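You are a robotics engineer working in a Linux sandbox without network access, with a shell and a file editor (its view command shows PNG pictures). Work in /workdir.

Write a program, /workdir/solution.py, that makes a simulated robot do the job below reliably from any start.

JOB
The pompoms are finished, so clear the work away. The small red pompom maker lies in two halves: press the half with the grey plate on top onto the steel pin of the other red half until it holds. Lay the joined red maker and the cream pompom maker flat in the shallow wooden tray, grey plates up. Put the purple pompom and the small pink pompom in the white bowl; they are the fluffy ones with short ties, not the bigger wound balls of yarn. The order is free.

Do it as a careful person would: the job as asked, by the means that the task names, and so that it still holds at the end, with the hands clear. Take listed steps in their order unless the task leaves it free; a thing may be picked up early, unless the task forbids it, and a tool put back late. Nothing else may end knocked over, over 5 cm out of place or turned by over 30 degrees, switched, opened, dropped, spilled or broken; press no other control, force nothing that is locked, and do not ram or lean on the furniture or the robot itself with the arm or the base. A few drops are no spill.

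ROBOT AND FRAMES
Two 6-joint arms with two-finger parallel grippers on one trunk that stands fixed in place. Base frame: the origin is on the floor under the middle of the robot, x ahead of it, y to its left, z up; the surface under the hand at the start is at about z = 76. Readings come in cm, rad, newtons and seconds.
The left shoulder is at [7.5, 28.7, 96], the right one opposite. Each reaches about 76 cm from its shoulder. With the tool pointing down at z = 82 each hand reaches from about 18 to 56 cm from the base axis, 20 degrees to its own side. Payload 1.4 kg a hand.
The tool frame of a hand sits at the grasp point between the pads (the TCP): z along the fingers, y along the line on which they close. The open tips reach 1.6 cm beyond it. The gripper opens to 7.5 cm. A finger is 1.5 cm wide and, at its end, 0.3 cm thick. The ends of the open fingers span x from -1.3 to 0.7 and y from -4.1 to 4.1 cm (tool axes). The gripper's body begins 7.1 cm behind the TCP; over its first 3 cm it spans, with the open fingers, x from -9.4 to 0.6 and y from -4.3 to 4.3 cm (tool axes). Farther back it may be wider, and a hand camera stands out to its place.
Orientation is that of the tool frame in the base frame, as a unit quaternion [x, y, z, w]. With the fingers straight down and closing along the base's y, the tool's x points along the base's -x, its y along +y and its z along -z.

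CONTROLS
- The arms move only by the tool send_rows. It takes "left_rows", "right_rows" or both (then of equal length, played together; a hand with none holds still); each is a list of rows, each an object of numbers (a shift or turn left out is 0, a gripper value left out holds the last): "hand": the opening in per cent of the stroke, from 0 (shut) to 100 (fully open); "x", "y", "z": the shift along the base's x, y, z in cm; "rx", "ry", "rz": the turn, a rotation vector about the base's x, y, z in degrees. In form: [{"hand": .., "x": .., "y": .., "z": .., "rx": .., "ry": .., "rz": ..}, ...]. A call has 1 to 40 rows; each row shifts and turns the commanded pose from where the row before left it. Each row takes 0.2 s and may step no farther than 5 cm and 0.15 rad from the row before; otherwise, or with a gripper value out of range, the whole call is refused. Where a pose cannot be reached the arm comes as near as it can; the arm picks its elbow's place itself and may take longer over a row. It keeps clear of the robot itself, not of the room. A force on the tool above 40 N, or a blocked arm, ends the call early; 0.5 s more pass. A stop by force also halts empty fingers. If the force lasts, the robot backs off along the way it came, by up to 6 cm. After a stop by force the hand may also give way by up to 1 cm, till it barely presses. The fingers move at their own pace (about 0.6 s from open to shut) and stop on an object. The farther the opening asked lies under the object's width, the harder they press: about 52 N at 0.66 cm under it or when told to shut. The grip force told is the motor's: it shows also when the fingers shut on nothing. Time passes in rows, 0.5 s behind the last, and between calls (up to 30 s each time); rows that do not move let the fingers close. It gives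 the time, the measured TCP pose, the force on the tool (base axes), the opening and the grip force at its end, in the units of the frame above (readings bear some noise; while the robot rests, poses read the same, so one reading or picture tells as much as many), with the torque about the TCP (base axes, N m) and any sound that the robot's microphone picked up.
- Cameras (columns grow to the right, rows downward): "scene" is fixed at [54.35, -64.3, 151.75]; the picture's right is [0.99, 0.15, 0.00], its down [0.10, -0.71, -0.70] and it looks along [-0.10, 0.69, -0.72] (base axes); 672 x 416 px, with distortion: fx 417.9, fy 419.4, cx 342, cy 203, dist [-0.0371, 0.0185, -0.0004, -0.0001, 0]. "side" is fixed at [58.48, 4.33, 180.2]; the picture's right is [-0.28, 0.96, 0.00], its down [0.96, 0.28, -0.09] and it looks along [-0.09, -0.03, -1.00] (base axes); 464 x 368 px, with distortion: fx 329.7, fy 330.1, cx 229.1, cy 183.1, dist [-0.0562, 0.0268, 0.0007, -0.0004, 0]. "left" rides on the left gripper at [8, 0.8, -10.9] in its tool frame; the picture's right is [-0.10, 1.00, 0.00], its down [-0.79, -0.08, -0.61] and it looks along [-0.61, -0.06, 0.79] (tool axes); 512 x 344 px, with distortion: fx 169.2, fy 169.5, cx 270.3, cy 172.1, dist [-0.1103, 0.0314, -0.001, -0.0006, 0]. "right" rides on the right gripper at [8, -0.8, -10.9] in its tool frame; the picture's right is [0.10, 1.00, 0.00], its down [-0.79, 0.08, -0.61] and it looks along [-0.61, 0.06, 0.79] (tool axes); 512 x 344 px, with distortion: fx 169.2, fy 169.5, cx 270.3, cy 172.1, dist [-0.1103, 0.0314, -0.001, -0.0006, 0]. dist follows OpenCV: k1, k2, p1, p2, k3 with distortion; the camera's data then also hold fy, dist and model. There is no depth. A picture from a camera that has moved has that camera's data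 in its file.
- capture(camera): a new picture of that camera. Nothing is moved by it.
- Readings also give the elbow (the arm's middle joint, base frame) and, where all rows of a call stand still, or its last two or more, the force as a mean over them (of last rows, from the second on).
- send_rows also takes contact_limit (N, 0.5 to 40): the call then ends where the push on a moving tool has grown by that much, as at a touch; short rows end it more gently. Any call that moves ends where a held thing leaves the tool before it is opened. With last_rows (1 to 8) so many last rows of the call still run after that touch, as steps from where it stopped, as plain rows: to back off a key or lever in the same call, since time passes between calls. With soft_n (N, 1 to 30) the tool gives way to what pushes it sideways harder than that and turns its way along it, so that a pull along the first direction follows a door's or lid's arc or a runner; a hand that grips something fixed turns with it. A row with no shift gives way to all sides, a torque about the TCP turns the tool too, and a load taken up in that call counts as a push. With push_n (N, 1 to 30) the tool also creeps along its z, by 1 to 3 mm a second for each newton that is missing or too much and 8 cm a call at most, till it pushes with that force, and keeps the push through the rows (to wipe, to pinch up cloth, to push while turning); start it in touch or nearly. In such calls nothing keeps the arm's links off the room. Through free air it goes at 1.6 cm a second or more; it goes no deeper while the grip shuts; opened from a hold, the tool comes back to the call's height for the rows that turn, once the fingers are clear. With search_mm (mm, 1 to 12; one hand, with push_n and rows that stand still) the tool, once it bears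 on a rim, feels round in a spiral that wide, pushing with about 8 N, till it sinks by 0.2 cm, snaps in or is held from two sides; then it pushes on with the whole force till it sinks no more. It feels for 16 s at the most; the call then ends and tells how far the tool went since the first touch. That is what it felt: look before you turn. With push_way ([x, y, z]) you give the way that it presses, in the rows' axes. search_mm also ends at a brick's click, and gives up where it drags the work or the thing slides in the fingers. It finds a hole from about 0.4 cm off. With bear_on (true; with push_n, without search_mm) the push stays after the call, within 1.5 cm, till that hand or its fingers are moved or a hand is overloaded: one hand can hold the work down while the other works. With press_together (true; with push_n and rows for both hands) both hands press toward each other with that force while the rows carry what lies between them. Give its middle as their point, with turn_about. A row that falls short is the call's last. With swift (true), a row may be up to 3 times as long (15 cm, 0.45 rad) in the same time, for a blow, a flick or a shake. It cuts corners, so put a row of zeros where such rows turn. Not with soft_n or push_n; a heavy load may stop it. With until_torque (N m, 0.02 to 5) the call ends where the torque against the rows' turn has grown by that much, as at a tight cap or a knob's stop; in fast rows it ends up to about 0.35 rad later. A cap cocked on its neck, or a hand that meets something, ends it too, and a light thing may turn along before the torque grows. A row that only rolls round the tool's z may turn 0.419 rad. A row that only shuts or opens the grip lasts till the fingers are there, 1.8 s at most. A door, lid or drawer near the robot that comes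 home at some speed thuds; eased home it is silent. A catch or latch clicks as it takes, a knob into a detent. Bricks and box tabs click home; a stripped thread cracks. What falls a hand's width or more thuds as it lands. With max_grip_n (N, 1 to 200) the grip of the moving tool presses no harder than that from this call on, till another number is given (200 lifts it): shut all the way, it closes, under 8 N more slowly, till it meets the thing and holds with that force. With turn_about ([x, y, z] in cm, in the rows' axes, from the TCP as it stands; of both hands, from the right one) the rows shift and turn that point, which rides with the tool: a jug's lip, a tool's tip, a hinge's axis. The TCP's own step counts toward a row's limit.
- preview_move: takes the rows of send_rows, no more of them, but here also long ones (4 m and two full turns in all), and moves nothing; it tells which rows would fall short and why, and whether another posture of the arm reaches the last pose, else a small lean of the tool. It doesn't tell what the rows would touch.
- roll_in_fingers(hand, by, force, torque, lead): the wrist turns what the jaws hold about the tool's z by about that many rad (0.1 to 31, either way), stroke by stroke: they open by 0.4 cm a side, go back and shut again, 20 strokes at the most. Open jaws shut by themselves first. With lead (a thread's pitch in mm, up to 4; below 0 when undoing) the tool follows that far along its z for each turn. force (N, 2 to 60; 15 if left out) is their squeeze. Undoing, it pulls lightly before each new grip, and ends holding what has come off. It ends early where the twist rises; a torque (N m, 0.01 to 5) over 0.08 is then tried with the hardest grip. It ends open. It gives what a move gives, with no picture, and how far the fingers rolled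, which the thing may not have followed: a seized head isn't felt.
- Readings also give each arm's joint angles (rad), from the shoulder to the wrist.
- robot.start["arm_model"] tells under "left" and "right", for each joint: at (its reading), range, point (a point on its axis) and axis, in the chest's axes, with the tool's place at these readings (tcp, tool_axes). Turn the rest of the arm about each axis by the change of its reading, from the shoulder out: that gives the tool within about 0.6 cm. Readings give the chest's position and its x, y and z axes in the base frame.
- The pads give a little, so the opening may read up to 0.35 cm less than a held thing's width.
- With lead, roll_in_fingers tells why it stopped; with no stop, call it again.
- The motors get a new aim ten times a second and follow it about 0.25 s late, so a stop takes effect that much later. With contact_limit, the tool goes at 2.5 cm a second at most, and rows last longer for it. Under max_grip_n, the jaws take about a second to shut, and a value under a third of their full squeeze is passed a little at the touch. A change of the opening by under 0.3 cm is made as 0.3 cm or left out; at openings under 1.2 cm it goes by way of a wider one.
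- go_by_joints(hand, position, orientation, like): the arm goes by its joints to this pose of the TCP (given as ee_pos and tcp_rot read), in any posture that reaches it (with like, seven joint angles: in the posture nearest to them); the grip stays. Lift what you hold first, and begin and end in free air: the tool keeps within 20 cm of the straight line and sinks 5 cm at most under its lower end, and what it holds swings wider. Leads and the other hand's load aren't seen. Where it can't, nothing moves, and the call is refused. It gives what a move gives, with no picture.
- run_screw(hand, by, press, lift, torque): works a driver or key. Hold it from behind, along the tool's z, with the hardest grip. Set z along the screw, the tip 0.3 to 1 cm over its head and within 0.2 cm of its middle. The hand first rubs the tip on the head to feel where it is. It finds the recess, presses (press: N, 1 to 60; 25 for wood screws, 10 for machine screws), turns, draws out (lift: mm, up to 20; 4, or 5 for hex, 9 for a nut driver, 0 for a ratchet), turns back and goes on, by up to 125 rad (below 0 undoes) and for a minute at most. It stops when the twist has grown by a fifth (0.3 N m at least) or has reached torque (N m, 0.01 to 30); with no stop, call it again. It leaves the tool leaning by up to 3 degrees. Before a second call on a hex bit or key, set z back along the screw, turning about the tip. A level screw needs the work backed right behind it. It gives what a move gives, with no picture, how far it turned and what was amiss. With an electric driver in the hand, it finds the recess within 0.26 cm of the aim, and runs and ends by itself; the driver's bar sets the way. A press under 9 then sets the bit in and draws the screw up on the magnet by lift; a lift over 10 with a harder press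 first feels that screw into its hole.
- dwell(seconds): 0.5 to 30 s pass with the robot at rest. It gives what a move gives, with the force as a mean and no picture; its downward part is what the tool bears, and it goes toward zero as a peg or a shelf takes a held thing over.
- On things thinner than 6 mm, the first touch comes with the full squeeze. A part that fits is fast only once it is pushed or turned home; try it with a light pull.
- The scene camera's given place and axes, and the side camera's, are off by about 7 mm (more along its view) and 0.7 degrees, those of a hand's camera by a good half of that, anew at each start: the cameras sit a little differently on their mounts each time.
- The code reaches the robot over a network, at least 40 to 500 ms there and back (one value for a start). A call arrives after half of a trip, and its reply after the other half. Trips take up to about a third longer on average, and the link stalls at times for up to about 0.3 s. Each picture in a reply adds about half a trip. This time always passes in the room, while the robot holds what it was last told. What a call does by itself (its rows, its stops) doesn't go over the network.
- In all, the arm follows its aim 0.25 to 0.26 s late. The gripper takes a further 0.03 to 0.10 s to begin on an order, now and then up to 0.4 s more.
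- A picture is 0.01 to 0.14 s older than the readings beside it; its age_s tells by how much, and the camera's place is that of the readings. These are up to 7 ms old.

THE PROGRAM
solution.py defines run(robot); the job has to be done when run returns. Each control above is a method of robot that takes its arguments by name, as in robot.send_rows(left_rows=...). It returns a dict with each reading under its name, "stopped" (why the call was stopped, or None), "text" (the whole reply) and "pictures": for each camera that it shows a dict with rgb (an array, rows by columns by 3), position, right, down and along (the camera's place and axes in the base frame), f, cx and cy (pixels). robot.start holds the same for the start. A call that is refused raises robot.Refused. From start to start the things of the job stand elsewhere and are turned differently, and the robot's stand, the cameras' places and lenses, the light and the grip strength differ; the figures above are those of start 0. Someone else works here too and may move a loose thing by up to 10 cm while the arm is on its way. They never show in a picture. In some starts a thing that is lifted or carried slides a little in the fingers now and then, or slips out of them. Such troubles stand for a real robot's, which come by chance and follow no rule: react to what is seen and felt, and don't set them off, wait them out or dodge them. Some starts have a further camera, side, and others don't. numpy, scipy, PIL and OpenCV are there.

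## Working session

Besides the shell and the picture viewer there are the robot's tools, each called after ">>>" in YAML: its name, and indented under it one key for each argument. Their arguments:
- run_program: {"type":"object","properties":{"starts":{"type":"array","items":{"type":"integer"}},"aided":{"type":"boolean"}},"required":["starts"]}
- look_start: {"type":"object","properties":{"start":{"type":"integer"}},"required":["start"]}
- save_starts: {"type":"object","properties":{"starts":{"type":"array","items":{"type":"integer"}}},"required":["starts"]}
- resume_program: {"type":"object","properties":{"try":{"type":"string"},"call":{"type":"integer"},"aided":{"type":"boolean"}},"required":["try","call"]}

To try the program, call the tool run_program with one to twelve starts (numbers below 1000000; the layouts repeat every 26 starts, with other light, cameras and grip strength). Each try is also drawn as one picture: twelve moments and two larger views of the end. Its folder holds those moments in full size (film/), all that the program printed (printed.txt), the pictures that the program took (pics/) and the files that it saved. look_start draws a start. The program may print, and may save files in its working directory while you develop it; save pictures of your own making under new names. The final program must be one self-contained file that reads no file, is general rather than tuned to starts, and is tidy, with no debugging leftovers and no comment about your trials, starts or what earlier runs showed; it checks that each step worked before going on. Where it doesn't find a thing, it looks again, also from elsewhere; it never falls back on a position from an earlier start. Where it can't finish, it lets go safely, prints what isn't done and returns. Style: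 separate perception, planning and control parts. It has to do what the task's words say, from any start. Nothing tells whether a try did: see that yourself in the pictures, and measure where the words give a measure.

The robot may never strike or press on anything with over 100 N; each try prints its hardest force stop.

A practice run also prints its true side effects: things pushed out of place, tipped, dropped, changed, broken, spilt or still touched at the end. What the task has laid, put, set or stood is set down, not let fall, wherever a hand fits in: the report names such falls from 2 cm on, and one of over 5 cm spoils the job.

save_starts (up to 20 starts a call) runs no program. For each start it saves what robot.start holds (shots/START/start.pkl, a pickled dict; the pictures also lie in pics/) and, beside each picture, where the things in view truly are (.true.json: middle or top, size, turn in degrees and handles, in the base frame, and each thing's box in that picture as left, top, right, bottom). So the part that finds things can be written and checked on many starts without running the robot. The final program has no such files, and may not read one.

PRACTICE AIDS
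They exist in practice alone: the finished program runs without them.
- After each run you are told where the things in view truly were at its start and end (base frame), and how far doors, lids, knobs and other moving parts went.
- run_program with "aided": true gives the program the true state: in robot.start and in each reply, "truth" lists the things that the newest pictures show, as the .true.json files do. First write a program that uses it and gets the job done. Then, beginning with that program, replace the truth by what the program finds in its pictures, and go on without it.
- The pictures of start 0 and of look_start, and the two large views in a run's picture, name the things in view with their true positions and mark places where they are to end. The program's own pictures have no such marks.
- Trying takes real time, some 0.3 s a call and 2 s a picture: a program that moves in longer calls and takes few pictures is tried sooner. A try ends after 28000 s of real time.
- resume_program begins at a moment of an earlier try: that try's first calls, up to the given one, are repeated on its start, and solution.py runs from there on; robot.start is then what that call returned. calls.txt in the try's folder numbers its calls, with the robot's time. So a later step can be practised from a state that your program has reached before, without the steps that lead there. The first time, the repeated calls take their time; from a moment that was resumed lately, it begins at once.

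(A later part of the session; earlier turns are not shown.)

```bash
cd /workdir && sed -n 1,40p runs/018_start21/moves.txt | cut -c1-170 | sed -n 25,40p; echo ...; awk '$1>=42 && $1<=58' runs/018_start21/moves.txt | cut -c1-170; echo ...;  awk '$1>=82 && $1<=128' runs/018_start21/moves.txt | cut -c1-170; echo; awk '$1>=283 && $1<=302' runs/018_start21/moves.txt | cut -c1-170
```

```text
31 r travel<carry pos [ 51.72 -15.43  83.38] lag [-0.07  0.16 -0.01] [ 0.2 -0.   0.4] F [4.0, 1.3, 0.3] w 4.51 32.7 t 60.6
33 r approach<thread pos [ 52.56 -13.93  83.39] lag [ 0.1  -0.17  0.44] [ 0.4 -0.6 -0.1] F [-7.9, -3.4, -0.3] w 4.51 32.7 t 63.0
34 r approach<thread pos [ 52.96 -12.24  82.54] lag [ 0.11 -0.22  0.33] [ 0.3 -0.7  0.2] F [-10.6, -3.4, 1.2] w 4.51 32.7 t 64.1
35 r approach<thread pos [ 53.   -11.94  82.58] lag [ 0.11 -0.22  0.37] [ 0.3 -0.8  0.3] F [-5.1, -1.5, -0.6] w 4.51 32.8 t 65.0
36 r lower<thread pos [ 53.06 -11.82  82.31] lag [ 0.16 -0.13  0.4 ] [ 0.2 -0.3 -0. ] F [-8.1, -2.3, -0.2] w 4.51 32.9 t 65.9
37 r lower<thread pos [ 52.83 -11.87  81.36] lag [-0.04 -0.15 -0.25] [-0.   0.2 -0.1] F [5.0, 0.7, 0.3] w 4.51 32.9 t 66.8
39 r approach<thread pos [ 52.44 -11.72  80.8 ] lag [-0.22 -0.32 -0.81] [-0.5  1.  -0.1] F [1.4, 0.2, -0.9] w 4.51 32.3 t 68.1
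40 r approach<thread pos [ 52.79 -11.51  81.36] lag [ 0.   -0.3  -0.74] [-0.5  0.8  0.2] F [8.1, 1.8, -0.9] w 4.51 33.0 t 69.2
41 r approach<thread pos [ 52.52 -11.51  81.3 ] lag [-0.09 -0.31 -0.8 ] [-0.5  1.   0.4] F [11.5, 3.0, -0.6] w 4.51 32.9 t 70.1
43 r lower<thread pos [ 52.68 -11.47  81.08] lag [ 0.03 -0.29 -0.5 ] [-0.6  0.7  0.1] F [5.0, 1.8, -0.3] w 4.51 32.3 t 71.4
44 r lower<thread pos [ 52.56 -11.35  80.64] lag [-0.05 -0.17 -0.54] [-0.5  0.8  0.1] F [6.5, 0.9, -1.4] w 4.51 32.4 t 72.3
45 r lower<thread pos [ 52.75 -11.29  80.55] lag [ 0.12 -0.05 -0.21] [-0.4  0.3  0. ] F [12.2, 3.3, 0.3] w 4.51 32.4 t 73.2
46 r lower<thread pos [ 52.78 -11.4   80.5 ] lag [ 0.22 -0.06  0.02] [-0.3  0.  -0.1] F [7.0, 1.7, 1.1] w 4.51 33.2 t 74.2
47 r lower<thread pos [ 52.75 -11.41  80.47] lag [ 0.28 -0.04  0.19] [-0.2 -0.2 -0.2] F [3.2, 0.6, 1.1] w 4.51 32.4 t 75.1
48 r lower<thread pos [ 52.76 -11.39  80.48] lag [0.37 0.02 0.4 ] [ 0.  -0.8 -0.4] F [6.2, 1.7, 1.9] w 4.51 32.4 t 76.0
49 r lower<thread pos [ 52.6  -11.37  80.43] lag [0.29 0.08 0.55] [ 0.1 -1.  -0.2] F [-0.7, -1.2, 2.4] w 4.51 32.6 t 76.9
...
43 r lower<thread pos [ 52.68 -11.47  81.08] lag [ 0.03 -0.29 -0.5 ] [-0.6  0.7  0.1] F [5.0, 1.8, -0.3] w 4.51 32.3 t 71.4
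44 r lower<thread pos [ 52.56 -11.35  80.64] lag [-0.05 -0.17 -0.54] [-0.5  0.8  0.1] F [6.5, 0.9, -1.4] w 4.51 32.4 t 72.3
45 r lower<thread pos [ 52.75 -11.29  80.55] lag [ 0.12 -0.05 -0.21] [-0.4  0.3  0. ] F [12.2, 3.3, 0.3] w 4.51 32.4 t 73.2
46 r lower<thread pos [ 52.78 -11.4   80.5 ] lag [ 0.22 -0.06  0.02] [-0.3  0.  -0.1] F [7.0, 1.7, 1.1] w 4.51 33.2 t 74.2
47 r lower<thread pos [ 52.75 -11.41  80.47] lag [ 0.28 -0.04  0.19] [-0.2 -0.2 -0.2] F [3.2, 0.6, 1.1] w 4.51 32.4 t 75.1
48 r lower<thread pos [ 52.76 -11.39  80.48] lag [0.37 0.02 0.4 ] [ 0.  -0.8 -0.4] F [6.2, 1.7, 1.9] w 4.51 32.4 t 76.0
49 r lower<thread pos [ 52.6  -11.37  80.43] lag [0.29 0.08 0.55] [ 0.1 -1.  -0.2] F [-0.7, -1.2, 2.4] w 4.51 32.6 t 76.9
50 r lower<thread pos [ 52.59 -11.4   80.42] lag [0.28 0.1  0.74] [ 0.1 -1.  -0.1] F [-3.0, -0.7, 1.6] w 4.51 32.9 t 77.8
51 r lower<thread pos [ 52.61 -11.48  80.43] lag [0.3  0.06 0.95] [ 0.2 -1.2 -0.1] F [-4.0, -1.2, 2.7] w 4.51 33.2 t 78.8
52 r lower<thread pos [ 52.63 -11.47  80.42] lag [0.32 0.06 1.14] [ 0.3 -1.2 -0.2] F [-4.6, -0.3, 2.4] w 4.51 32.5 t 79.7
53 r lower<thread pos [ 52.65 -11.5   80.4 ] lag [0.36 0.04 1.32] [ 0.4 -1.3 -0.2] F [-4.0, -1.5, 2.9] w 4.51 33.1 t 80.6
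54 r lower<thread pos [ 52.65 -11.46  80.4 ] lag [0.38 0.06 1.52] [ 0.4 -1.4 -0.2] F [-0.7, 0.2, 3.6] w 4.51 32.6 t 81.5
55 r lower<thread pos [ 52.68 -11.47  80.38] lag [0.41 0.05 1.7 ] [ 0.4 -1.4 -0.2] F [1.1, 0.1, 4.4] w 4.51 32.2 t 82.5
56 r lower<thread pos [ 52.69 -11.46  80.37] lag [0.42 0.06 1.89] [ 0.6 -1.4 -0.2] F [3.6, 0.8, 5.9] w 4.51 33.0 t 83.4
57 r lower<thread pos [ 52.69 -11.43  80.35] lag [0.42 0.09 2.07] [ 0.6 -1.4 -0.2] F [4.3, 0.9, 7.3] w 4.51 32.6 t 84.3
58 r rise<join pos [ 52.14 -11.59  83.15] lag [-0.13 -0.07 -0.3 ] [ 0.1  0.7 -0. ] F [-9.8, -3.1, -0.5] w 4.51 32.5 t 86.2
...
82 r lower<thread pos [ 52.51 -11.53  81.47] lag [-0.16 -0.02 -0.13] [-0.   0.2 -0.3] F [0.0, 0.0, 0.4] w 4.51 32.8 t 110.1
83 r lower<thread pos [ 52.53 -11.53  81.56] lag [-0.12  0.04  0.21] [-0.1  0.  -0.2] F [-4.2, -1.2, 0.4] w 4.51 33.3 t 111.0
84 r lower<thread pos [ 52.7  -11.55  81.56] lag [0.08 0.08 0.41] [-0.  -0.4 -0.2] F [1.8, -0.2, 0.6] w 4.51 32.3 t 112.0
85 r lower<thread pos [ 52.67 -11.57  81.53] lag [0.17 0.11 0.58] [-0.  -0.7 -0.2] F [-1.3, -0.5, 0.2] w 4.51 32.6 t 112.9
86 r lower<thread pos [ 52.53 -11.6   81.36] lag [0.13 0.12 0.61] [ 0.1 -0.7 -0.3] F [1.1, 0.2, 1.9] w 4.51 32.7 t 114.0
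87 r lower<thread pos [ 52.57 -11.62  81.25] lag [0.19 0.12 0.7 ] [ 0.2 -0.9 -0.3] F [2.6, 0.6, 1.0] w 4.51 32.3 t 114.9
88 r lower<thread pos [ 52.31 -11.69  80.84] lag [-0.02  0.07  0.49] [ 0.1 -0.4 -0.2] F [-5.6, -1.2, 0.5] w 4.51 32.2 t 115.8
89 r lower<thread pos [ 52.59 -11.61  80.64] lag [0.18 0.13 0.49] [ 0.1 -0.7 -0.1] F [6.1, 2.2, 0.4] w 4.51 33.1 t 116.7
90 r lower<thread pos [ 52.58 -11.61  80.62] lag [0.23 0.15 0.67] [ 0.1 -0.8  0.1] F [2.2, 1.1, 1.0] w 4.51 32.5 t 117.7
91 r lower<thread pos [ 52.55 -11.68  80.41] lag [0.26 0.1  0.66] [ 0.1 -0.8  0.2] F [1.0, 0.5, 1.9] w 4.51 32.5 t 118.7
92 r lower<thread pos [ 52.58 -11.65  80.41] lag [0.33 0.11 0.86] [ 0.2 -1.   0.2] F [5.1, 1.5, 2.8] w 4.51 32.8 t 119.7
93 r lower<thread pos [ 52.49 -11.53  80.36] lag [0.29 0.23 1.01] [ 0.3 -0.9  0.3] F [-7.3, -2.5, 0.2] w 4.51 32.3 t 120.7
94 r lower<thread pos [ 52.55 -11.62  80.36] lag [0.36 0.2  1.21] [ 0.4 -0.9  0.3] F [-4.4, -1.5, 3.7] w 4.51 32.7 t 121.6
95 r lower<thread pos [ 52.59 -11.61  80.37] lag [0.44 0.23 1.42] [ 0.5 -1.   0.3] F [3.8, 1.2, 4.6] w 4.51 32.7 t 122.5
96 r lower<thread pos [ 52.59 -11.59  80.36] lag [0.44 0.25 1.61] [ 0.6 -1.2  0.3] F [7.0, 1.9, 5.1] w 4.51 32.2 t 123.4
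97 r lower<thread pos [ 52.58 -11.59  80.34] lag [0.43 0.25 1.79] [ 0.7 -1.1  0.3] F [2.4, 0.3, 5.4] w 4.51 32.5 t 124.3
98 r lower<thread pos [ 52.59 -11.58  80.34] lag [0.44 0.26 1.99] [ 0.8 -1.2  0.3] F [6.0, 2.0, 6.3] w 4.51 32.6 t 125.3
99 r lower<thread pos [ 52.6  -11.59  80.31] lag [0.45 0.25 2.16] [ 0.9 -1.1  0.2] F [2.2, 0.0, 6.0] w 4.51 32.7 t 126.2
100 r press_down<join pos [ 52.58 -11.53  80.26] lag [0.43 0.31 2.61] [ 1.1 -1.   0.3] F [-1.0, -0.6, 8.1] w 4.51 32.3 t 127.1
101 r press_down<join pos [ 52.61 -11.48  80.24] lag [0.44 0.4  3.09] [ 1.6 -1.1  0.4] F [7.7, 1.9, 10.4] w 4.51 33.1 t 128.1
102 r press_down<join pos [ 52.57 -11.47  80.2 ] lag [0.41 0.48 3.55] [ 2.3 -1.4  0.3] F [-5.1, -2.6, 10.5] w 4.51 32.5 t 129.1
103 r press_down<join pos [ 52.6  -11.45  80.17] lag [0.42 0.59 4.02] [ 2.7 -1.5  0.4] F [-7.1, -2.6, 9.6] w 4.51 32.5 t 129.9
104 r press_down<join pos [ 52.63 -11.42  80.16] lag [0.45 0.72 4.51] [ 3.  -1.3  0.4] F [-3.8, -0.8, 12.2] w 4.51 32.7 t 130.9
105 r press_down<join pos [ 52.66 -11.42  80.12] lag [0.5  0.84 4.97] [ 3.4 -1.2  0.4] F [-1.1, -1.7, 14.2] w 4.51 33.1 t 131.8
106 r press_down<join pos [ 52.71 -11.4   80.07] lag [0.59 0.97 5.42] [ 3.9 -1.2  0.7] F [-0.9, -0.5, 15.6] w 4.51 32.2 t 132.8
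107 r press_down<join pos [ 52.72 -11.39  80.02] lag [0.68 1.12 5.87] [ 4.3 -1.2  0.9] F [-7.3, -2.9, 16.3] w 4.51 32.5 t 133.7
108 r press_down<join pos [ 52.74 -11.37  80.03] lag [0.78 1.28 6.38] [ 4.9 -1.8  1. ] F [1.2, -0.3, 19.2] w 4.51 32.8 t 134.6
109 r press_down<join pos [ 52.76 -11.36  79.99] lag [0.9  1.44 6.84] [ 5.4 -2.2  0.9] F [-3.5, -2.2, 20.1] w 4.51 33.0 t 135.5
110 r press_down<join pos [ 52.82 -11.32  79.96] lag [1.07 1.64 7.31] [ 5.8 -2.3  0.9] F [-2.0, -0.6, 21.3] w 4.51 32.7 t 136.5
111 r press_down<join pos [ 52.86 -11.31  79.93] lag [1.27 1.84 7.78] [ 6.3 -2.5  0.9] F [0.1, -0.5, 22.7] w 4.51 32.5 t 137.4
112 r press_down<join pos [ 52.88 -11.28  79.9 ] lag [1.47 2.07 8.25] [ 6.9 -3.1  1. ] F [0.3, -0.7, 24.3] w 4.51 32.7 t 138.3
113 r press_down<join pos [ 52.93 -11.32  79.82] lag [1.72 2.24 8.67] [ 7.3 -3.2  1. ] F [-7.1, -2.8, 24.8] w 4.51 32.7 t 139.3
114 r press_down<join pos [ 53.03 -11.33  78.63] lag [2.05 2.42 7.98] [ 7.1 -3.8  1. ] F [-0.1, -0.5, 22.4] w 4.54 33.9 t 140.2
115 r press_down<join pos [ 53.03 -11.37  78.6 ] lag [2.35 2.57 8.45] [ 7.1 -4.4  1. ] F [-1.1, -0.5, 24.2] w 4.54 33.7 t 141.1
116 r press_down<join pos [ 52.87 -11.45  78.48] lag [2.49 2.64 8.83] [ 7.5 -5.1  0.9] F [2.0, 0.2, 25.8] w 4.54 33.6 t 142.0
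117 r press_down<join pos [ 53.02 -11.45  78.53] lag [2.83 2.74 9.38] [ 8.  -5.7  0.6] F [-4.2, -1.5, 27.8] w 4.54 34.1 t 142.9
118 r press_down<join pos [ 52.96 -11.43  78.4 ] lag [3.06 2.86 9.75] [ 8.3 -5.6  0.4] F [-3.8, -2.2, 27.7] w 4.54 33.6 t 143.8
119 r press_down<join pos [ 52.84 -11.45  78.19] lag [ 3.19  2.95 10.04] [ 8.6 -5.6  0.4] F [-3.8, -1.2, 29.2] w 4.54 34.2 t 144.8
120 r press_down<join pos [ 52.76 -11.47  77.99] lag [ 3.28  3.03 10.34] [ 9.  -5.5  0.2] F [1.0, 0.3, 30.8] w 4.54 34.3 t 145.7
121 r press_down<join pos [ 52.72 -11.47  77.83] lag [ 3.35  3.11 10.68] [ 9.4 -5.4  0.2] F [0.2, -1.3, 32.7] w 4.54 33.5 t 146.6
122 r press_down<join pos [ 52.73 -11.46  77.79] lag [ 3.45  3.2  11.14] [ 9.7 -5.5  0.3] F [1.5, -0.2, 33.9] w 4.54 34.1 t 147.6
123 r press_down<join pos [ 52.7  -11.44  77.73] lag [ 3.51  3.31 11.58] [ 9.9 -5.4  0.4] F [-7.3, -2.2, 34.5] w 4.54 33.7 t 148.5
124 r relax<press_down pos [ 52.99 -11.23  79.15] lag [0.29 0.21 1.42] [ 1.2 -0.9  0. ] F [-9.0, -2.9, 2.4] w 4.54 34.0 t 151.4
125 r rise<join pos [ 52.28 -11.52  81.13] lag [-0.42 -0.08 -1.12] [0.  1.2 0.1] F [3.2, 0.3, -2.6] w 4.54 34.0 t 152.9
126 r rise<join pos [ 52.22 -11.49  81.59] lag [-0.48 -0.05 -1.18] [0.  1.4 0.1] F [-1.2, -1.1, -2.7] w 4.54 33.5 t 153.8
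127 r approach<holds_on pos [ 52.51 -13.16  81.98] lag [-0.28  0.28 -0.79] [ 0.1  0.9 -0.2] F [11.8, 3.5, -1.7] w 4.54 33.4 t 154.9
128 r approach<holds_on pos [ 52.28 -14.83  81.96] lag [-0.41  0.16 -0.81] [-0.   1.2 -0.1] F [-7.9, -1.3, -1.6] w 4.54 33.9 t 156.0

283 r lower<thread pos [ 53.08 -11.48  80.28] lag [0.5  0.3  1.72] [ 0.9 -1.4  0.1] F [-2.9, -1.4, 7.4] w 4.51 31.8 t 340.2
284 r lower<thread pos [ 53.1  -11.51  80.28] lag [0.52 0.27 1.92] [ 0.9 -1.6  0.1] F [2.6, 0.9, 7.4] w 4.51 32.0 t 341.1
285 r lower<thread pos [ 53.1  -11.49  80.27] lag [0.52 0.29 2.11] [ 1.  -1.5  0.1] F [3.9, -0.2, 7.0] w 4.51 32.4 t 342.1
286 r press_down<join pos [ 53.11 -11.46  80.24] lag [0.53 0.32 2.58] [ 1.  -1.5  0.1] F [3.7, 0.7, 8.7] w 4.51 32.6 t 343.0
287 r press_down<join pos [ 53.12 -11.43  80.21] lag [0.55 0.37 3.05] [ 1.2 -1.6  0.1] F [3.5, 0.4, 11.2] w 4.51 32.2 t 343.9
288 r press_down<join pos [ 53.15 -11.47  80.19] lag [0.59 0.37 3.53] [ 1.4 -1.7  0.1] F [-2.5, -1.3, 11.0] w 4.51 31.8 t 344.8
289 r press_down<join pos [ 53.16 -11.4   80.16] lag [0.64 0.46 4.  ] [ 1.5 -1.7  0.2] F [-2.9, -1.0, 11.8] w 4.51 32.1 t 345.7
290 r press_down<join pos [ 53.19 -11.38  80.11] lag [0.71 0.54 4.45] [ 2.  -1.6  0.3] F [-1.7, -1.3, 13.6] w 4.51 31.9 t 346.6
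291 r press_down<join pos [ 53.23 -11.35  80.1 ] lag [0.81 0.65 4.94] [ 2.8 -1.7  0.4] F [4.5, -0.5, 16.2] w 4.51 32.5 t 347.5
292 r press_down<join pos [ 53.23 -11.32  80.08] lag [0.91 0.77 5.42] [ 3.6 -1.9  0.4] F [-2.7, -3.0, 16.9] w 4.51 32.8 t 348.4
293 r press_down<join pos [ 53.25 -11.31  80.04] lag [1.02 0.9  5.88] [ 4.3 -2.   0.6] F [-7.9, -3.8, 17.1] w 4.51 32.2 t 349.4
294 r press_down<join pos [ 53.29 -11.28  79.99] lag [1.16 1.06 6.33] [ 5.  -2.3  0.8] F [-4.5, -3.3, 19.3] w 4.51 32.6 t 350.3
295 r press_down<join pos [ 53.34 -11.27  79.98] lag [1.34 1.22 6.82] [ 5.7 -2.6  0.9] F [1.8, -0.3, 21.1] w 4.51 32.8 t 351.2
296 r press_down<join pos [ 53.34 -11.2   79.95] lag [1.51 1.44 7.29] [ 6.3 -3.1  0.9] F [-4.3, -3.4, 20.1] w 4.51 32.6 t 352.1
297 r press_down<join pos [ 53.38 -11.2   79.91] lag [1.72 1.64 7.75] [ 6.9 -3.4  0.9] F [0.5, -1.6, 23.5] w 4.51 31.7 t 353.0
298 r press_down<join pos [ 53.41 -11.19  79.86] lag [1.95 1.86 8.2 ] [ 7.1 -3.9  0.9] F [-6.6, -3.3, 23.2] w 4.51 32.7 t 353.9
299 r press_down<join pos [ 53.45 -11.15  79.7 ] lag [2.2  2.11 8.54] [ 7.4 -4.3  0.9] F [-5.9, -3.6, 24.5] w 4.54 33.4 t 354.9
301 r relax<press_down pos [ 53.51 -11.06  79.26] lag [ 0.05 -0.03 -0.02] [-0.2 -0.2 -0. ] F [-1.4, -0.5, 1.6] w 4.51 32.5 t 356.7
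302 r rise<join pos [ 53.12 -11.25  80.66] lag [-0.34 -0.22 -1.7 ] [-0.8  1.  -0. ] F [-5.6, -2.1, -2.7] w 4.51 32.8 t 358.0
```

```bash
cd /workdir && grep -E "threaded|pressed|grasp|ERRAND|place|SETBACK" runs/018_start21/trace.txt | cut -c1-130 | sed -n 16,110p; cat dev/t29.py
```

```text
   #285 threaded True [-0.17  0.15  1.9 ]
   #300 SETBACK the right arm was stopped: stopped in row 1 (right hand): the force on the tool passed its limit at 72 N (the read
   #301 pressed snap=False z 79.26
   #313 place [ 52.7  -10.16  77.9 ] cost 5.1 lean 7
   #340 threaded False [-0.04  0.1   2.06]
   #347 place [ 52.66 -10.68  77.83] cost 7.1 lean 7
   #382 threaded False [-0.15  0.22  1.92]
   #396 SETBACK the halves will not join
   #399 place [39. -9. 76.] cost 0.3 lean 7
ERRAND half ('half', 'direct')
   #422 grasp right lean 0 az 52
   #451 place [ 53.06 -11.02  77.85] cost 3.8 lean 1
   #462 threaded False [ 0.   -0.06  2.88]
   #469 place [ 53.12 -11.13  77.76] cost 2.8 lean 1
   #476 threaded False [-0.12  0.02  2.99]
   #483 place [ 53.1  -11.07  77.77] cost 2.3 lean 1
   #489 threaded False [-0.01  0.01  2.75]
   #494 SETBACK the halves will not join
   #497 place [36. -6. 76.] cost 0.3 lean 1
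ERRAND half ('half', 'direct')
   #523 grasp right lean 0 az 59
   #543 place [ 53.11 -11.07  77.84] cost 1.9 lean 1
   #550 threaded False [-0.01 -0.06  2.9 ]
   #557 place [ 53.1  -11.1   77.84] cost 1.7 lean 1
   #565 threaded False [-0.04  0.11  3.05]
   #572 place [ 53.16 -11.12  77.8 ] cost 1.7 lean 1
   #583 threaded False [ 0.08 -0.14  2.62]
   #588 SETBACK the halves will not join
   #591 place [33. -3. 76.] cost 0.3 lean 1
ERRAND half ('half', 'direct')
   #619 grasp right lean 0 az 55
   #655 place [ 53.13 -11.34  77.77] cost 4.6 lean 2
   #663 threaded False [-0.01  0.03  2.75]
   #670 place [ 53.11 -11.24  77.83] cost 6.1 lean 2
   #678 threaded False [-0.   -0.07  2.81]
   #685 place [ 53.13 -11.18  77.95] cost 6.0 lean 2
   #695 threaded False [ 0.02 -0.09  2.94]
   #700 SETBACK the halves will not join
   #703 place [30.  0. 76.] cost 0.3 lean 2
ERRAND half ('half', 'direct')
   #729 grasp right lean 0 az 72
   #752 place [ 53.08 -11.13  77.73] cost 1.8 lean 3
   #760 threaded False [ 0.   -0.28  2.74]
   #767 place [ 53.06 -11.02  77.82] cost 1.5 lean 3
   #775 threaded False [-0.05 -0.03  2.82]
   #782 place [ 53.07 -10.98  77.88] cost 1.4 lean 3
   #789 threaded False [ 0.08 -0.02  2.78]
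   #794 SETBACK the halves will not join
   #797 place [36. -6. 76.] cost 0.5 lean 3
ERRAND half ('pin', 'relay')
   #824 grasp right lean 20 az 75
   #841 place [ 42. -15.  76.] cost 0.9 lean 20
ERRAND half ('half', 'direct')
   #864 grasp right lean 0 az 29
   #883 place [ 41.91 -15.4   77.74] cost 0.4 lean 1
   #904 threaded True [-0.09 -0.01  1.25]
   #910 pressed snap=True z 79.2
   #917 place [33.  0. 76.] cost 0.9 lean 2
ERRAND red ('red', 'direct')
   #942 grasp left lean 0 az -47
   #965 place [36.47 37.17 76.03] cost 0.1 lean 2
ERRAND cream ('cream', 'direct')
   #994 grasp left lean 35 az -52
   #1022 place [32.12 26.73 75.92] cost 1.2 lean 35
ERRAND purple ('purple', 'direct')
   #1050 grasp right lean 46 az 30
   #1078 place [ 62.95 -26.51  78.23] cost 6.3 lean 28
ERRAND pink ('pink', 'direct')
   #1102 grasp right lean 46 az 45
   #1131 place [ 57.7  -26.87  79.71] cost 7.2 lean 20
"""press statistics"""
import glob,re,numpy as np,sys
for run in sorted(sum([glob.glob('/workdir/runs/'+p) for p in sys.argv[1:]],[])):
    try: T=open(run+'/trace.txt').read().split('\n'); M={}
    except: continue
    for l in open(run+'/moves.txt'):
        m=re.match(r'(\d+) (\w) (\S+) pos \[(.*?)\] lag \[(.*?)\] \[(.*?)\] F \[(.*?)\]',l)
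        M[int(m[1])]=(m[2],m[3],np.array(m[4].split(),float),np.array(m[5].split(),float),np.array(m[7].split(','),float))
    lean=az=true=None
    for l in T:
        if m:=re.search(r'grasp \w+ lean (\S+) az (\S+)',l): az=m[2]
        if m:=re.search(r'place .* lean (\d+)',l): lean=m[1]
        if m:=re.search(r'beneath .* rel \[(.*?)\].*true (.*)',l): true=(m[1],m[2])
        if m:=re.search(r'#(\d+) threaded (\w+) \[(.*)\]',l):
            c0=int(m[1]); th=m[3]
            if m[2]=='False': print(run[14:],'lean',lean,'NOT THREADED',th,true)
        if m:=re.search(r'#(\d+) pressed snap=(\w+)',l):
            c1=int(m[1])-1; s,_,p0,_,_=M[c0]; _,_,p1,lag,F=M.get(c1,M.get(c1-1)); d=np.hypot(p0[0]-7.5,p0[1]-(28.7 if s=='l' else -28.7))
            print(run[14:],s,'d%.0f lean'%d,lean,'snap' if m[2]=='True' else 'NO  ','Fz %.0f'%F[2],'steps',c1-c0,'drift',(p1-p0).round(2),'thr',th,'true',true[1])
```

```bash
cd /workdir && grep -l "search_mm" -r . --include=*.py --include=*.txt 2>/dev/null | head; ls runs/018_start21; cd dev; python3 t29.py '01[0-8]*' | cut -c1-170 | grep -v "start21 lean . NOT\|start21 lean .. NOT"
```

```text
./dev/e4.py
./runs/006_start3/solution.py
./runs/006_start1/solution.py
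calls.txt
film
film.png
log.pkl
moves.txt
pics
printed.txt
solution.py
trace.txt
010_start3 r d40 lean 0 snap Fz 17 steps 6 drift [ 0.11  0.1  -0.32] thr -0.08  0.32  1.27 true [0.  0.1 3.4]
011_start0 lean 0 NOT THREADED -0.01  0.01  2.21 ('0.04 0.04 2.76', '[-0.1  0.1  3.1]')
011_start0 r d38 lean 0 snap Fz 20 steps 7 drift [ 0.07  0.07 -0.29] thr -0.04 -0.1   1.46 true [ 0.1 -0.1  3.2]
011_start1 r d38 lean 1 snap Fz 16 steps 4 drift [ 0.12  0.19 -0.3 ] thr -0.17  0.14  1.36 true [-0.1  0.   3.1]
011_start2 r d30 lean 1 snap Fz 14 steps 1 drift [ 0.    0.02 -0.14] thr 0.11 0.12 1.25 true [-0.3 -0.2  3.3]
011_start4 r d47 lean 9 snap Fz 19 steps 9 drift [ 0.23  0.15 -0.45] thr  0.01 -0.04  1.19 true [-0.1  0.   3.4]
012_start2 r d30 lean 1 snap Fz 14 steps 1 drift [ 0.02  0.   -0.15] thr 0.06 0.11 1.17 true None
012_start5 r d38 lean 0 snap Fz 17 steps 5 drift [-0.04  0.14 -0.32] thr -0.08  0.17  1.39 true None
012_start6 lean 0 NOT THREADED 0.06 0.17 2.07 ('-0.08  0.07  2.96', 'None')
012_start6 r d41 lean 1 snap Fz 20 steps 6 drift [ 0.01  0.23 -0.32] thr -0.12  0.3   1.24 true None
012_start7 r d45 lean 9 snap Fz 17 steps 6 drift [ 0.17  0.07 -0.22] thr  0.09 -0.04  1.32 true None
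012_start8 r d43 lean 1 snap Fz 14 steps 6 drift [ 0.03  0.12 -0.32] thr -0.05  0.05  1.4  true None
012_start9 r d38 lean 1 snap Fz 24 steps 9 drift [ 0.14  0.14 -0.35] thr -0.14 -0.04  1.23 true None
013_start10 r d49 lean 19 snap Fz 20 steps 12 drift [ 0.68  0.25 -0.39] thr 0.09 0.06 1.59 true [0.2 0.  3.1]
013_start11 r d36 lean 1 snap Fz 21 steps 6 drift [ 0.09  0.03 -0.35] thr  0.01 -0.11  1.22 true [-0.1 -0.1  3.2]
013_start12 r d35 lean 0 snap Fz 20 steps 5 drift [ 0.11 -0.01 -0.35] thr -0.08  0.09  1.42 true [-0.1  0.   3. ]
013_start13 r d39 lean 15 snap Fz 19 steps 8 drift [ 0.36  0.07 -0.5 ] thr -0.03  0.69  1.6  true [0.  0.2 3. ]
013_start14 r d44 lean 0 snap Fz 15 steps 6 drift [ 0.01  0.16 -0.33] thr -0.13  0.3   1.36 true [-0.1  0.   3.4]
013_start15 r d40 lean 0 snap Fz 21 steps 8 drift [ 0.09  0.16 -0.39] thr 0.08 0.11 1.29 true [-0.1  0.2  3.6]
013_start16 r d36 lean 1 snap Fz 16 steps 4 drift [-0.02  0.14 -0.25] thr -0.03  0.1   1.15 true [0.  0.  3.3]
013_start9 r d38 lean 1 snap Fz 15 steps 5 drift [ 0.44  0.19 -0.18] thr -0.48 -0.01  1.17 true [-0.2  0.1  3.6]
017_start10 r d49 lean 20 NO   Fz 34 steps 20 drift [ 0.69  0.13 -1.08] thr 0.24 0.09 1.4  true [0.3 0.  3.1]
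017_start10 r d49 lean 25 NO   Fz 33 steps 21 drift [ 0.78  0.14 -1.16] thr 0.25 0.13 1.44 true [0.2 0.  3.4]
017_start10 lean 30 NOT THREADED 0.4  0.17 2.32 ('-0.02  0.1   2.81', '[0.2 0.1 3. ]')
017_start10 r d48 lean 30 NO   Fz 35 steps 21 drift [ 0.69  0.14 -1.04] thr 0.31 0.04 1.52 true [0.2 0.  3.2]
017_start10 r d49 lean 18 NO   Fz 37 steps 22 drift [ 0.64  0.15 -1.09] thr 0.12 0.1  1.57 true [ 0.2 -0.1  2.7]
017_start10 r d49 lean 23 NO   Fz 34 steps 21 drift [ 0.73  0.31 -1.18] thr 0.43 0.19 1.36 true [0.3 0.  3. ]
017_start10 lean 29 NOT THREADED 0.58 0.27 2.35 ('-0.07  0.06  2.89', '[0.1 0.1 3. ]')
017_start10 lean 29 NOT THREADED 0.67 0.36 2.34 ('-0.02 -0.07  2.97', '[0.2 0.  3.1]')
017_start10 lean 19 NOT THREADED 0.41 0.15 2.33 ('-0.02  0.04  2.92', '[0.2 0.  3.1]')
017_start10 r d47 lean 19 snap Fz 18 steps 8 drift [ 0.62  0.16 -0.34] thr 0.19 0.05 1.53 true [0.1 0.  3.4]
017_start13 lean 15 NOT THREADED 0.24 0.17 3.2  (' 0.28 -0.08  3.2 ', '[-0.4  0.   3.2]')
017_start13 r d39 lean 11 NO   Fz 34 steps 15 drift [ 0.49  0.07 -1.36] thr 0.09 0.38 1.69 true [-0.4 -0.1  2.6]
017_start13 r d40 lean 11 snap Fz 17 steps 5 drift [ 0.37  0.13 -0.43] thr 0.25 0.62 1.8  true [-0.3  0.1  2.7]
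017_start17 r d38 lean 1 snap Fz 17 steps 4 drift [ 0.02  0.05 -0.24] thr -0.04  0.12  1.18 true [-0.2  0.2  3.2]
017_start18 r d39 lean 1 snap Fz 19 steps 7 drift [ 0.04  0.13 -0.35] thr -0.03  0.06  1.4  true [-0.2  0.1  3.2]
017_start19 r d36 lean 0 snap Fz 18 steps 4 drift [ 0.02  0.16 -0.36] thr -0.06  0.33  1.17 true [0.1 0.1 3.3]
017_start20 r d47 lean 9 snap Fz 16 steps 7 drift [ 0.1   0.09 -0.37] thr 0.15 0.1  1.2  true [-0.1  0.   3.3]
018_start10 r d48 lean 19 NO   Fz 36 steps 21 drift [ 0.7   0.19 -1.08] thr 0.13 0.06 1.46 true [0.1 0.  2.9]
018_start10 r d48 lean 24 NO   Fz 34 steps 21 drift [ 0.87  0.14 -1.12] thr 0.23 0.03 1.45 true [0.1 0.  2.9]
018_start10 r d49 lean 30 snap Fz 19 steps 10 drift [ 0.78  0.2  -0.27] thr 0.33 0.19 1.5  true [0.2 0.1 3.2]
018_start13 r d40 lean 1 snap Fz 20 steps 7 drift [ 0.03  0.17 -0.46] thr -0.08  0.28  1.21 true [-0.2  0.   3. ]
018_start21 r d48 lean 1 NO   Fz 34 steps 24 drift [ 0.1   0.15 -2.58] thr -0.09  0.16  1.89 true [0.2 0.2 3.6]
018_start21 r d48 lean 5 NO   Fz 36 steps 21 drift [ 0.26  0.   -1.33] thr 0.   0.13 1.29 true [0.  0.1 3.2]
018_start21 r d49 lean 1 NO   Fz 24 steps 15 drift [ 0.35  0.34 -0.57] thr -0.17  0.15  1.9  true [0.2 0.2 3.6]
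018_start21 r d37 lean 1 snap Fz 21 steps 5 drift [ 0.13 -0.02 -0.31] thr -0.09 -0.01  1.25 true [0.  0.1 3.1]
018_start22 r d39 lean 1 snap Fz 26 steps 11 drift [ 0.33  0.07 -1.12] thr -0.02 -0.07  1.83 true [-0.3 -0.2  3.4]
018_start23 r d40 lean 1 snap Fz 20 steps 7 drift [ 0.1   0.04 -0.39] thr 0.07 0.   1.39 true [-0.1 -0.2  3.4]
018_start24 r d35 lean 0 NO   Fz 35 steps 11 drift [-0.08  0.25 -0.76] thr -0.08  0.17  1.1  true [-0.1  0.1  3.3]
018_start25 l d33 lean 5 snap Fz 20 steps 4 drift [ 0.08 -0.13 -0.29] thr  0.   -0.01  1.3  true [-0.1  0.1  3.3]
```

```bash
cd /workdir && head -24 runs/018_start10/trace.txt | cut -c1-200; echo; head -24 runs/018_start24/trace.txt | cut -c1-200; awk '$1>=40 && $1<=80' runs/018_start24/moves.txt | cut -c1-160 | grep -E "thread|press|rise"
```

```text
#4 p1 SURVEY tray:[31.6 20.6]e2.6 bowl:[ 66.2 -24. ]e1.7 half:[ 39.3 -17.3]e1.7 pin:[ 51.5 -10.7]e1.7 cream:[55.4  0.8] purple:[64.2 -5.4]e1.7 pink:[51.7 14.7]e1.6 {'scene': [0.0, 0.0], 'side': [0.0, 
ERRAND half ('half', 'direct')
   #6 p2 see half 0.83 s1.0 [ 40.73 -17.56  75.49] d [ 1.4 -0.3 -0.5] tilt [ 3.8 -4.6] err [-0.3 -0.6]
   #6 grasp right lean 20 az 89
   #11 p3 see half 0.78 s1.0 [ 40.81 -17.71  75.57] d [ 0.1 -0.2  0.1] tilt [ 0.4 -0.9] err [-0.2 -0.7]
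   #21 shut w 4.48 F 39.3
   #23 p4 hold half [0.09 0.01 1.89] d [-0.02  0.11 -0.07] turn [-0.3 -1.  -0.2]
   #25 p5 see pin 0.80 s1.0 [ 53.87 -10.74  75.9 ] d [ 1.5  1.4 -0.3] tilt [-1.   0.5] err [ 0.8 -0.2]
   #25 place [ 53.87 -10.74  77.6 ] cost 12.2 lean 19
   #41 p6 beneath 0.80 rel [0.26 0.36 2.98] tilt 0.6 toolz 80.43 true [0.4 0.4 3.1]
   #51 p7 beneath 0.80 rel [0.71 0.33 3.59] tilt 0.5 toolz 80.95 true [0.9 0.4 3.7]
   #56 p8 beneath 0.77 rel [-0.12 -0.03  2.8 ] tilt 0.5 toolz 80.21 true [0.1 0.  2.9]
   #74 lowered, borne True off [0.11 0.04 1.25] lag 2.1
   #74 threaded True [0.13 0.06 1.46]
   #96 pressed snap=False z 78.72
   #101 p9 hold half [0.11 0.01 1.85] d [ 0.03  0.   -0.04] turn [0.  5.6 0.2]
   #101 p9 hangs False table 0.92 true [3.8 0.1 4.4]
   #103 p10 see pin 0.83 s1.0 [ 53.46 -11.21  75.71] d [0.4 0.2 0.1] tilt [-2.   1.1] err [ 0.7 -0.3]
   #103 place [ 53.46 -11.21  77.41] cost 14.9 lean 24
   #115 p11 beneath 0.75 rel [0.37 0.42 3.28] tilt 0.3 toolz 80.44 true [0.6 0.4 3.4]
   #122 p12 beneath 0.74 rel [-0.11 -0.01  2.76] tilt 0.3 toolz 79.90 true [0.1 0.  2.9]
   #141 lowered, borne True off [0.21 0.01 1.25] lag 2.1
   #141 threaded True [0.23 0.03 1.45]
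   #163 pressed snap=False z 78.55

#4 p1 SURVEY tray:[33.  18.8]e0.6 bowl:[ 68.1 -24. ]e0.6 half:[ 41.  -16.2]e0.8 pin:[31.5 -3.9]e0.7 cream:[56.4  0.8] purple:[65.2 -5.2]e0.7 pink:[52.8 14.7]e0.6 {'scene': [0.0, 0.0], 'side': [0.0, 0.
ERRAND half ('half', 'direct')
   #6 p2 see half 0.81 s1.0 [ 41.25 -17.21  75.99] d [ 0.2 -1.  -0. ] tilt [ 2.6 -2.6] err [ 0.2 -0.2]
   #6 grasp right lean 0 az -269
   #11 p3 see half 0.83 s1.0 [ 41.27 -17.37  75.91] d [ 0.  -0.2 -0.1] tilt [ 1.7 -0.3] err [ 0.3 -0.4]
   #21 shut w 4.52 F 32.6
   #23 p4 hold half [-0.23  0.01  1.86] d [-0.01 -0.08  0.08] turn [-0.3  0.2 -0.1]
   #25 p5 see pin 0.89 s0.7 [32.21 -4.22 76.27] d [ 0.7 -0.3  0.3] tilt [-1.6  0.2] err [ 0.1 -0.6]
   #25 place [32.21 -4.22 77.97] cost 0.3 lean 0
   #32 p6 beneath 0.78 rel [-0.2  -0.05  2.89] tilt 0.2 toolz 81.05 true [-0.2  0.   3.5]
   #36 p7 beneath 0.77 rel [-0.11  0.11  2.81] tilt 0.3 toolz 81.01 true [-0.1  0.2  3.4]
   #41 p8 beneath 0.76 rel [-0.07  0.03  2.71] tilt 0.3 toolz 80.93 true [-0.1  0.1  3.3]
   #59 lowered, borne True off [0.06 0.16 0.91] lag 1.8
   #59 threaded True [-0.08  0.17  1.1 ]
   #71 pressed snap=False z 79.14
   #75 p9 hold half [ 0.01 -0.    1.4 ] d [ 0.24 -0.01 -0.46] turn [-0.1  2.4 -0. ]
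   #75 p9 see pin NONE
   #75 p9 hangs True table 0.01 true [-0.1  0.   1.8]
ONWARD direct
   #78 p10 hold red [-0.4  -0.05  3.4 ] d [-0.48 -0.07  0.31] turn [ 1.4 -4.8 -0.4]
   #78 p10 see tray 0.78 s0.7 [34.   18.29 75.9 ] d [ 0.6 -0.3 -0.1] tilt [-1.   0.2] err [ 0.5 -0.8]
   #78 place [30.75 11.91 76.3 ] cost 1.4 lean 2
   #99 lowered, borne True off [0.24 0.22 1.52] lag 2.2
   #108 p12 see tray 0.91 s0.9 [33.6  19.01 75.71] d [-0.4  0.7 -0.2] tilt [ 0.  -1.9] err [ 0.1 -0.1]
40 r approach<thread pos [32.15 -4.09 80.93] lag [-0.15  0.1  -0.27] [-0.2  0.3  0.1] F [0.6, 2.8, -0.4] w 4.52 32.8 t 69.8
42 r lower<thread pos [32.22 -4.06 80.88] lag [-0.11  0.14 -0.01] [-0.2  0.2  0.2] F [1.2, 2.3, 1.2] w 4.52 32.3 t 71.2
43 r lower<thread pos [32.28 -4.01 80.84] lag [-0.04  0.23  0.15] [ 0.1 -0.   0.3] F [1.2, 1.6, 0.3] w 4.52 32.1 t 72.2
44 r lower<thread pos [32.35 -4.12 80.62] lag [0.06 0.18 0.13] [ 0.2 -0.3 -0. ] F [1.4, 1.1, 0.3] w 4.52 32.7 t 73.2
45 r lower<thread pos [32.3  -4.09 80.62] lag [0.08 0.21 0.33] [ 0.3 -0.4 -0. ] F [2.7, 1.2, 0.2] w 4.52 32.5 t 74.2
46 r lower<thread pos [32.38 -4.07 80.57] lag [0.2  0.25 0.48] [ 0.5 -0.8 -0.1] F [0.7, 0.7, 1.7] w 4.52 32.6 t 75.2
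47 r lower<thread pos [32.25 -4.14 80.23] lag [0.16 0.21 0.34] [ 0.4 -0.7 -0.1] F [0.4, 0.3, 1.4] w 4.52 32.3 t 76.1
48 r lower<thread pos [32.03 -4.22 79.91] lag [-0.05  0.13  0.22] [ 0.2 -0.3 -0. ] F [-4.9, -4.5, 1.7] w 4.52 32.4 t 77.1
49 r lower<thread pos [32.25 -4.1  79.77] lag [0.08 0.2  0.28] [ 0.4 -0.7 -0.1] F [1.2, 0.3, 0.6] w 4.52 32.5 t 78.1
50 r lower<thread pos [32.32 -4.12 79.66] lag [0.17 0.2  0.37] [ 0.4 -0.8 -0.2] F [-3.2, -1.9, 2.3] w 4.52 32.4 t 79.1
51 r lower<thread pos [32.21 -4.2  79.49] lag [0.12 0.12 0.4 ] [ 0.2 -0.5 -0.2] F [0.7, 1.6, 1.6] w 4.52 32.8 t 80.1
52 r lower<thread pos [32.24 -4.17 79.46] lag [0.14 0.12 0.57] [ 0.3 -0.5 -0.4] F [-3.8, -2.5, 3.4] w 4.52 32.8 t 81.0
53 r lower<thread pos [32.32 -4.07 79.4 ] lag [0.24 0.2  0.71] [ 0.5 -0.5 -0.4] F [-2.6, -2.3, 4.2] w 4.52 32.5 t 82.0
54 r lower<thread pos [32.27 -4.02 79.37] lag [0.24 0.28 0.88] [ 0.6 -0.5 -0.4] F [1.5, 1.9, 5.0] w 4.52 32.7 t 83.1
55 r lower<thread pos [32.27 -4.02 79.35] lag [0.27 0.33 1.06] [ 0.8 -0.4 -0.5] F [0.8, 1.0, 7.1] w 4.52 32.3 t 84.1
56 r lower<thread pos [32.28 -4.03 79.35] lag [0.28 0.32 1.26] [ 0.9 -0.6 -0.3] F [0.6, 0.1, 6.7] w 4.52 32.5 t 85.1
57 r lower<thread pos [32.26 -4.   79.34] lag [0.26 0.35 1.45] [ 0.9 -0.6 -0.3] F [0.4, 0.4, 7.4] w 4.52 32.4 t 86.1
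58 r lower<thread pos [32.28 -4.   79.34] lag [0.28 0.35 1.65] [ 0.9 -0.5 -0.3] F [0.9, -0.5, 9.0] w 4.52 32.4 t 87.0
59 r lower<thread pos [32.27 -3.97 79.33] lag [0.27 0.38 1.84] [ 0.9 -0.5 -0.3] F [0.8, 0.1, 10.2] w 4.52 32.5 t 88.0
60 r press_down<join pos [32.27 -3.95 79.32] lag [0.27 0.4  2.33] [ 1.2 -0.4 -0.3] F [-0.9, -0.4, 12.2] w 4.52 32.1 t 89.0
61 r press_down<join pos [32.24 -3.91 79.3 ] lag [0.24 0.46 2.81] [ 1.6 -0.3  0.3] F [-1.2, -2.2, 13.9] w 4.52 32.7 t 90.0
62 r press_down<join pos [32.23 -3.85 79.24] lag [0.21 0.56 3.25] [ 2.2 -0.1  0.5] F [-2.8, -3.7, 16.5] w 4.52 32.6 t 91.0
63 r press_down<join pos [32.24 -3.82 79.21] lag [0.19 0.67 3.72] [2.7 0.1 0.8] F [-3.2, -3.7, 19.1] w 4.52 32.4 t 92.0
64 r press_down<join pos [32.26 -3.8  79.1 ] lag [0.19 0.8  4.11] [3.2 0.6 0.5] F [-4.2, -4.3, 21.6] w 4.52 32.8 t 93.0
65 r press_down<join pos [32.26 -3.77 79.08] lag [0.18 0.95 4.59] [3.7 1.1 0.3] F [-3.0, -4.7, 23.5] w 4.52 32.6 t 94.0
66 r press_down<join pos [32.28 -3.74 79.05] lag [0.2  1.12 5.06] [4.4 1.5 0.2] F [-0.4, -3.1, 25.0] w 4.52 32.3 t 95.0
67 r press_down<join pos [32.29 -3.7  79.02] lag [0.21 1.32 5.53] [5.  2.  0.2] F [-2.8, -6.1, 28.3] w 4.52 33.0 t 96.0
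68 r press_down<join pos [32.21 -3.72 78.74] lag [0.15 1.49 5.75] [5.3 2.4 0.1] F [-2.0, -4.9, 29.3] w 4.52 32.8 t 97.0
69 r press_down<join pos [32.17 -3.74 78.61] lag [0.06 1.64 6.12] [5.8 2.7 0.1] F [-2.0, -5.7, 32.4] w 4.52 33.0 t 98.0
70 r press_down<join pos [32.19 -3.72 78.57] lag [0.01 1.82 6.58] [6.3 3.2 0.2] F [-3.9, -7.3, 35.2] w 4.52 32.8 t 99.0
71 r relax<press_down pos [32.31 -3.5  79.14] lag [0.12 0.22 0.57] [ 0.7 -0.   0. ] F [-4.9, -3.3, 3.6] w 4.52 32.1 t 101.0
72 r rise<join pos [31.87 -3.92 81.68] lag [-0.32 -0.2  -0.56] [-0.3  0.9 -0. ] F [0.6, 0.2, -2.9] w 4.52 32.5 t 102.5
```

```bash
cd /workdir && cat dev/e4.py | head -70; cat runs/006_start3/printed.txt | cut -c1-260 | tail -25
```

```text
def run(robot):
    import io,contextlib
    o=parse(robot.start['truth'])
    a=Arm(robot,'right'); log=[]
    def snap(tag,cam='right'):
        r=robot.capture(camera=cam); log.append((tag,r['pictures'][cam],a.r,r['truth'])); pickle.dump(log,open('log.pkl','wb')); return parse(r['truth'])
    def settle(p,n=10,tol=0.05):
        for i in range(n):
            e=p-a.pose()[0]
            if np.abs(e[:2]).max()<tol and abs(e[2])<0.2: break
            a.go(a.cp+0.7*e)
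        return i,(p-a.pose()[0]).round(2)
    quiet=lambda:contextlib.redirect_stdout(io.StringIO())
    pin=np.array(o['pin']['centre']); half=np.array(o['half']['centre'])
    R=tool_rot(np.pi/2)
    with quiet():
        a.go(half+[0,0,12],R); a.go(half+[0,0,3.0],R); snap('pre')
        settle(half+[0,0,2.0],tol=0.15)
        a.go([a.cp[0],a.cp[1],76.8],step=0.5)
        zg=a.pose()[0][2]
        a.go(a.cp+[0,0,0.5])
        a.send([{'hand':0}]); snap('grip'); zg=a.pose()[0][2]
        a.go(a.cp+[0,0,8]); t=snap('lift')
        off=np.array(t['half']['centre'])-a.pose()[0]
        a.go(pin-off+[0,0,7]); snap('high')
        a.go(pin-off+[0,0,4.0]); 
    want=np.random.default_rng(int(time.time())).normal(size=2); want=np.r_[want/np.linalg.norm(want)*OFFSET,3.2]
    for k in range(3):
        t=snap('hover'); 
        if 'half' not in t: t=snap('hover','side')
        e=pin+want-np.array(t['half']['centre'])
        with quiet(): s=settle(a.pose()[0]+e)
        print('e',e.round(2),s)
    t=snap('hover'); print('OFF',(np.array(t['half']['centre'])-pin).round(2),'tilt',t['half']['tilt'],'z',a.pose()[0][2]-zg)
    p0=a.pose()[0]
    r=a.send([{'x':0.0}]*3,push_n=25,search_mm=4)
    print([l for l in r['text'].split('\n') if not l.startswith(('left','chest','right_j','right_el'))], (a.pose()[0]-p0).round(2))
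    t=snap('pressed'); print('after',t.get('half',{}).get('centre'),t.get('pin',{}).get('centre'),pin)
    r=a.send([{'z':1.0}]*5); t=snap('pulled');  print('pulled',t.get('half',{}).get('centre'),t.get('pin',{}).get('centre'),(a.pose()[0]-p0).round(2))
OFFSET=0.15
e [-0.15  0.2  -1.4 ] (4, array([ 0.04, -0.03,  0.03]))
e [ 0.05 -0.    0.  ] (0, array([ 0.05, -0.  ,  0.  ]))
e [ 0.05 -0.    0.1 ] (0, array([ 0.05, -0.  ,  0.1 ]))
OFF [0.1 0.  3.1] tilt 1 z 3.25
['time_s: 35.0', 'right_ee_pos: [42.71, -10.23, 79.41]', 'right_tcp_rot: [-0.707, 0.707, -0.013, 0.008]', 'right_contact_force: [1.0, 1.3, 2.0]', 'right_mean force: [-0.79, -0.14, 9.62]', 'right_torque: [-0.07, 0.03, 0.0]', 'right_grip_width: 4.51', 'right_gri
after [42.8, -10.7, 78.5] [42.8, -10.6, 76.8] [ 43.  -10.3  76.8]
pulled [43.0, -10.6, 82.4] [43.0, -10.5, 80.7] [-0.09 -0.43  2.42]
```

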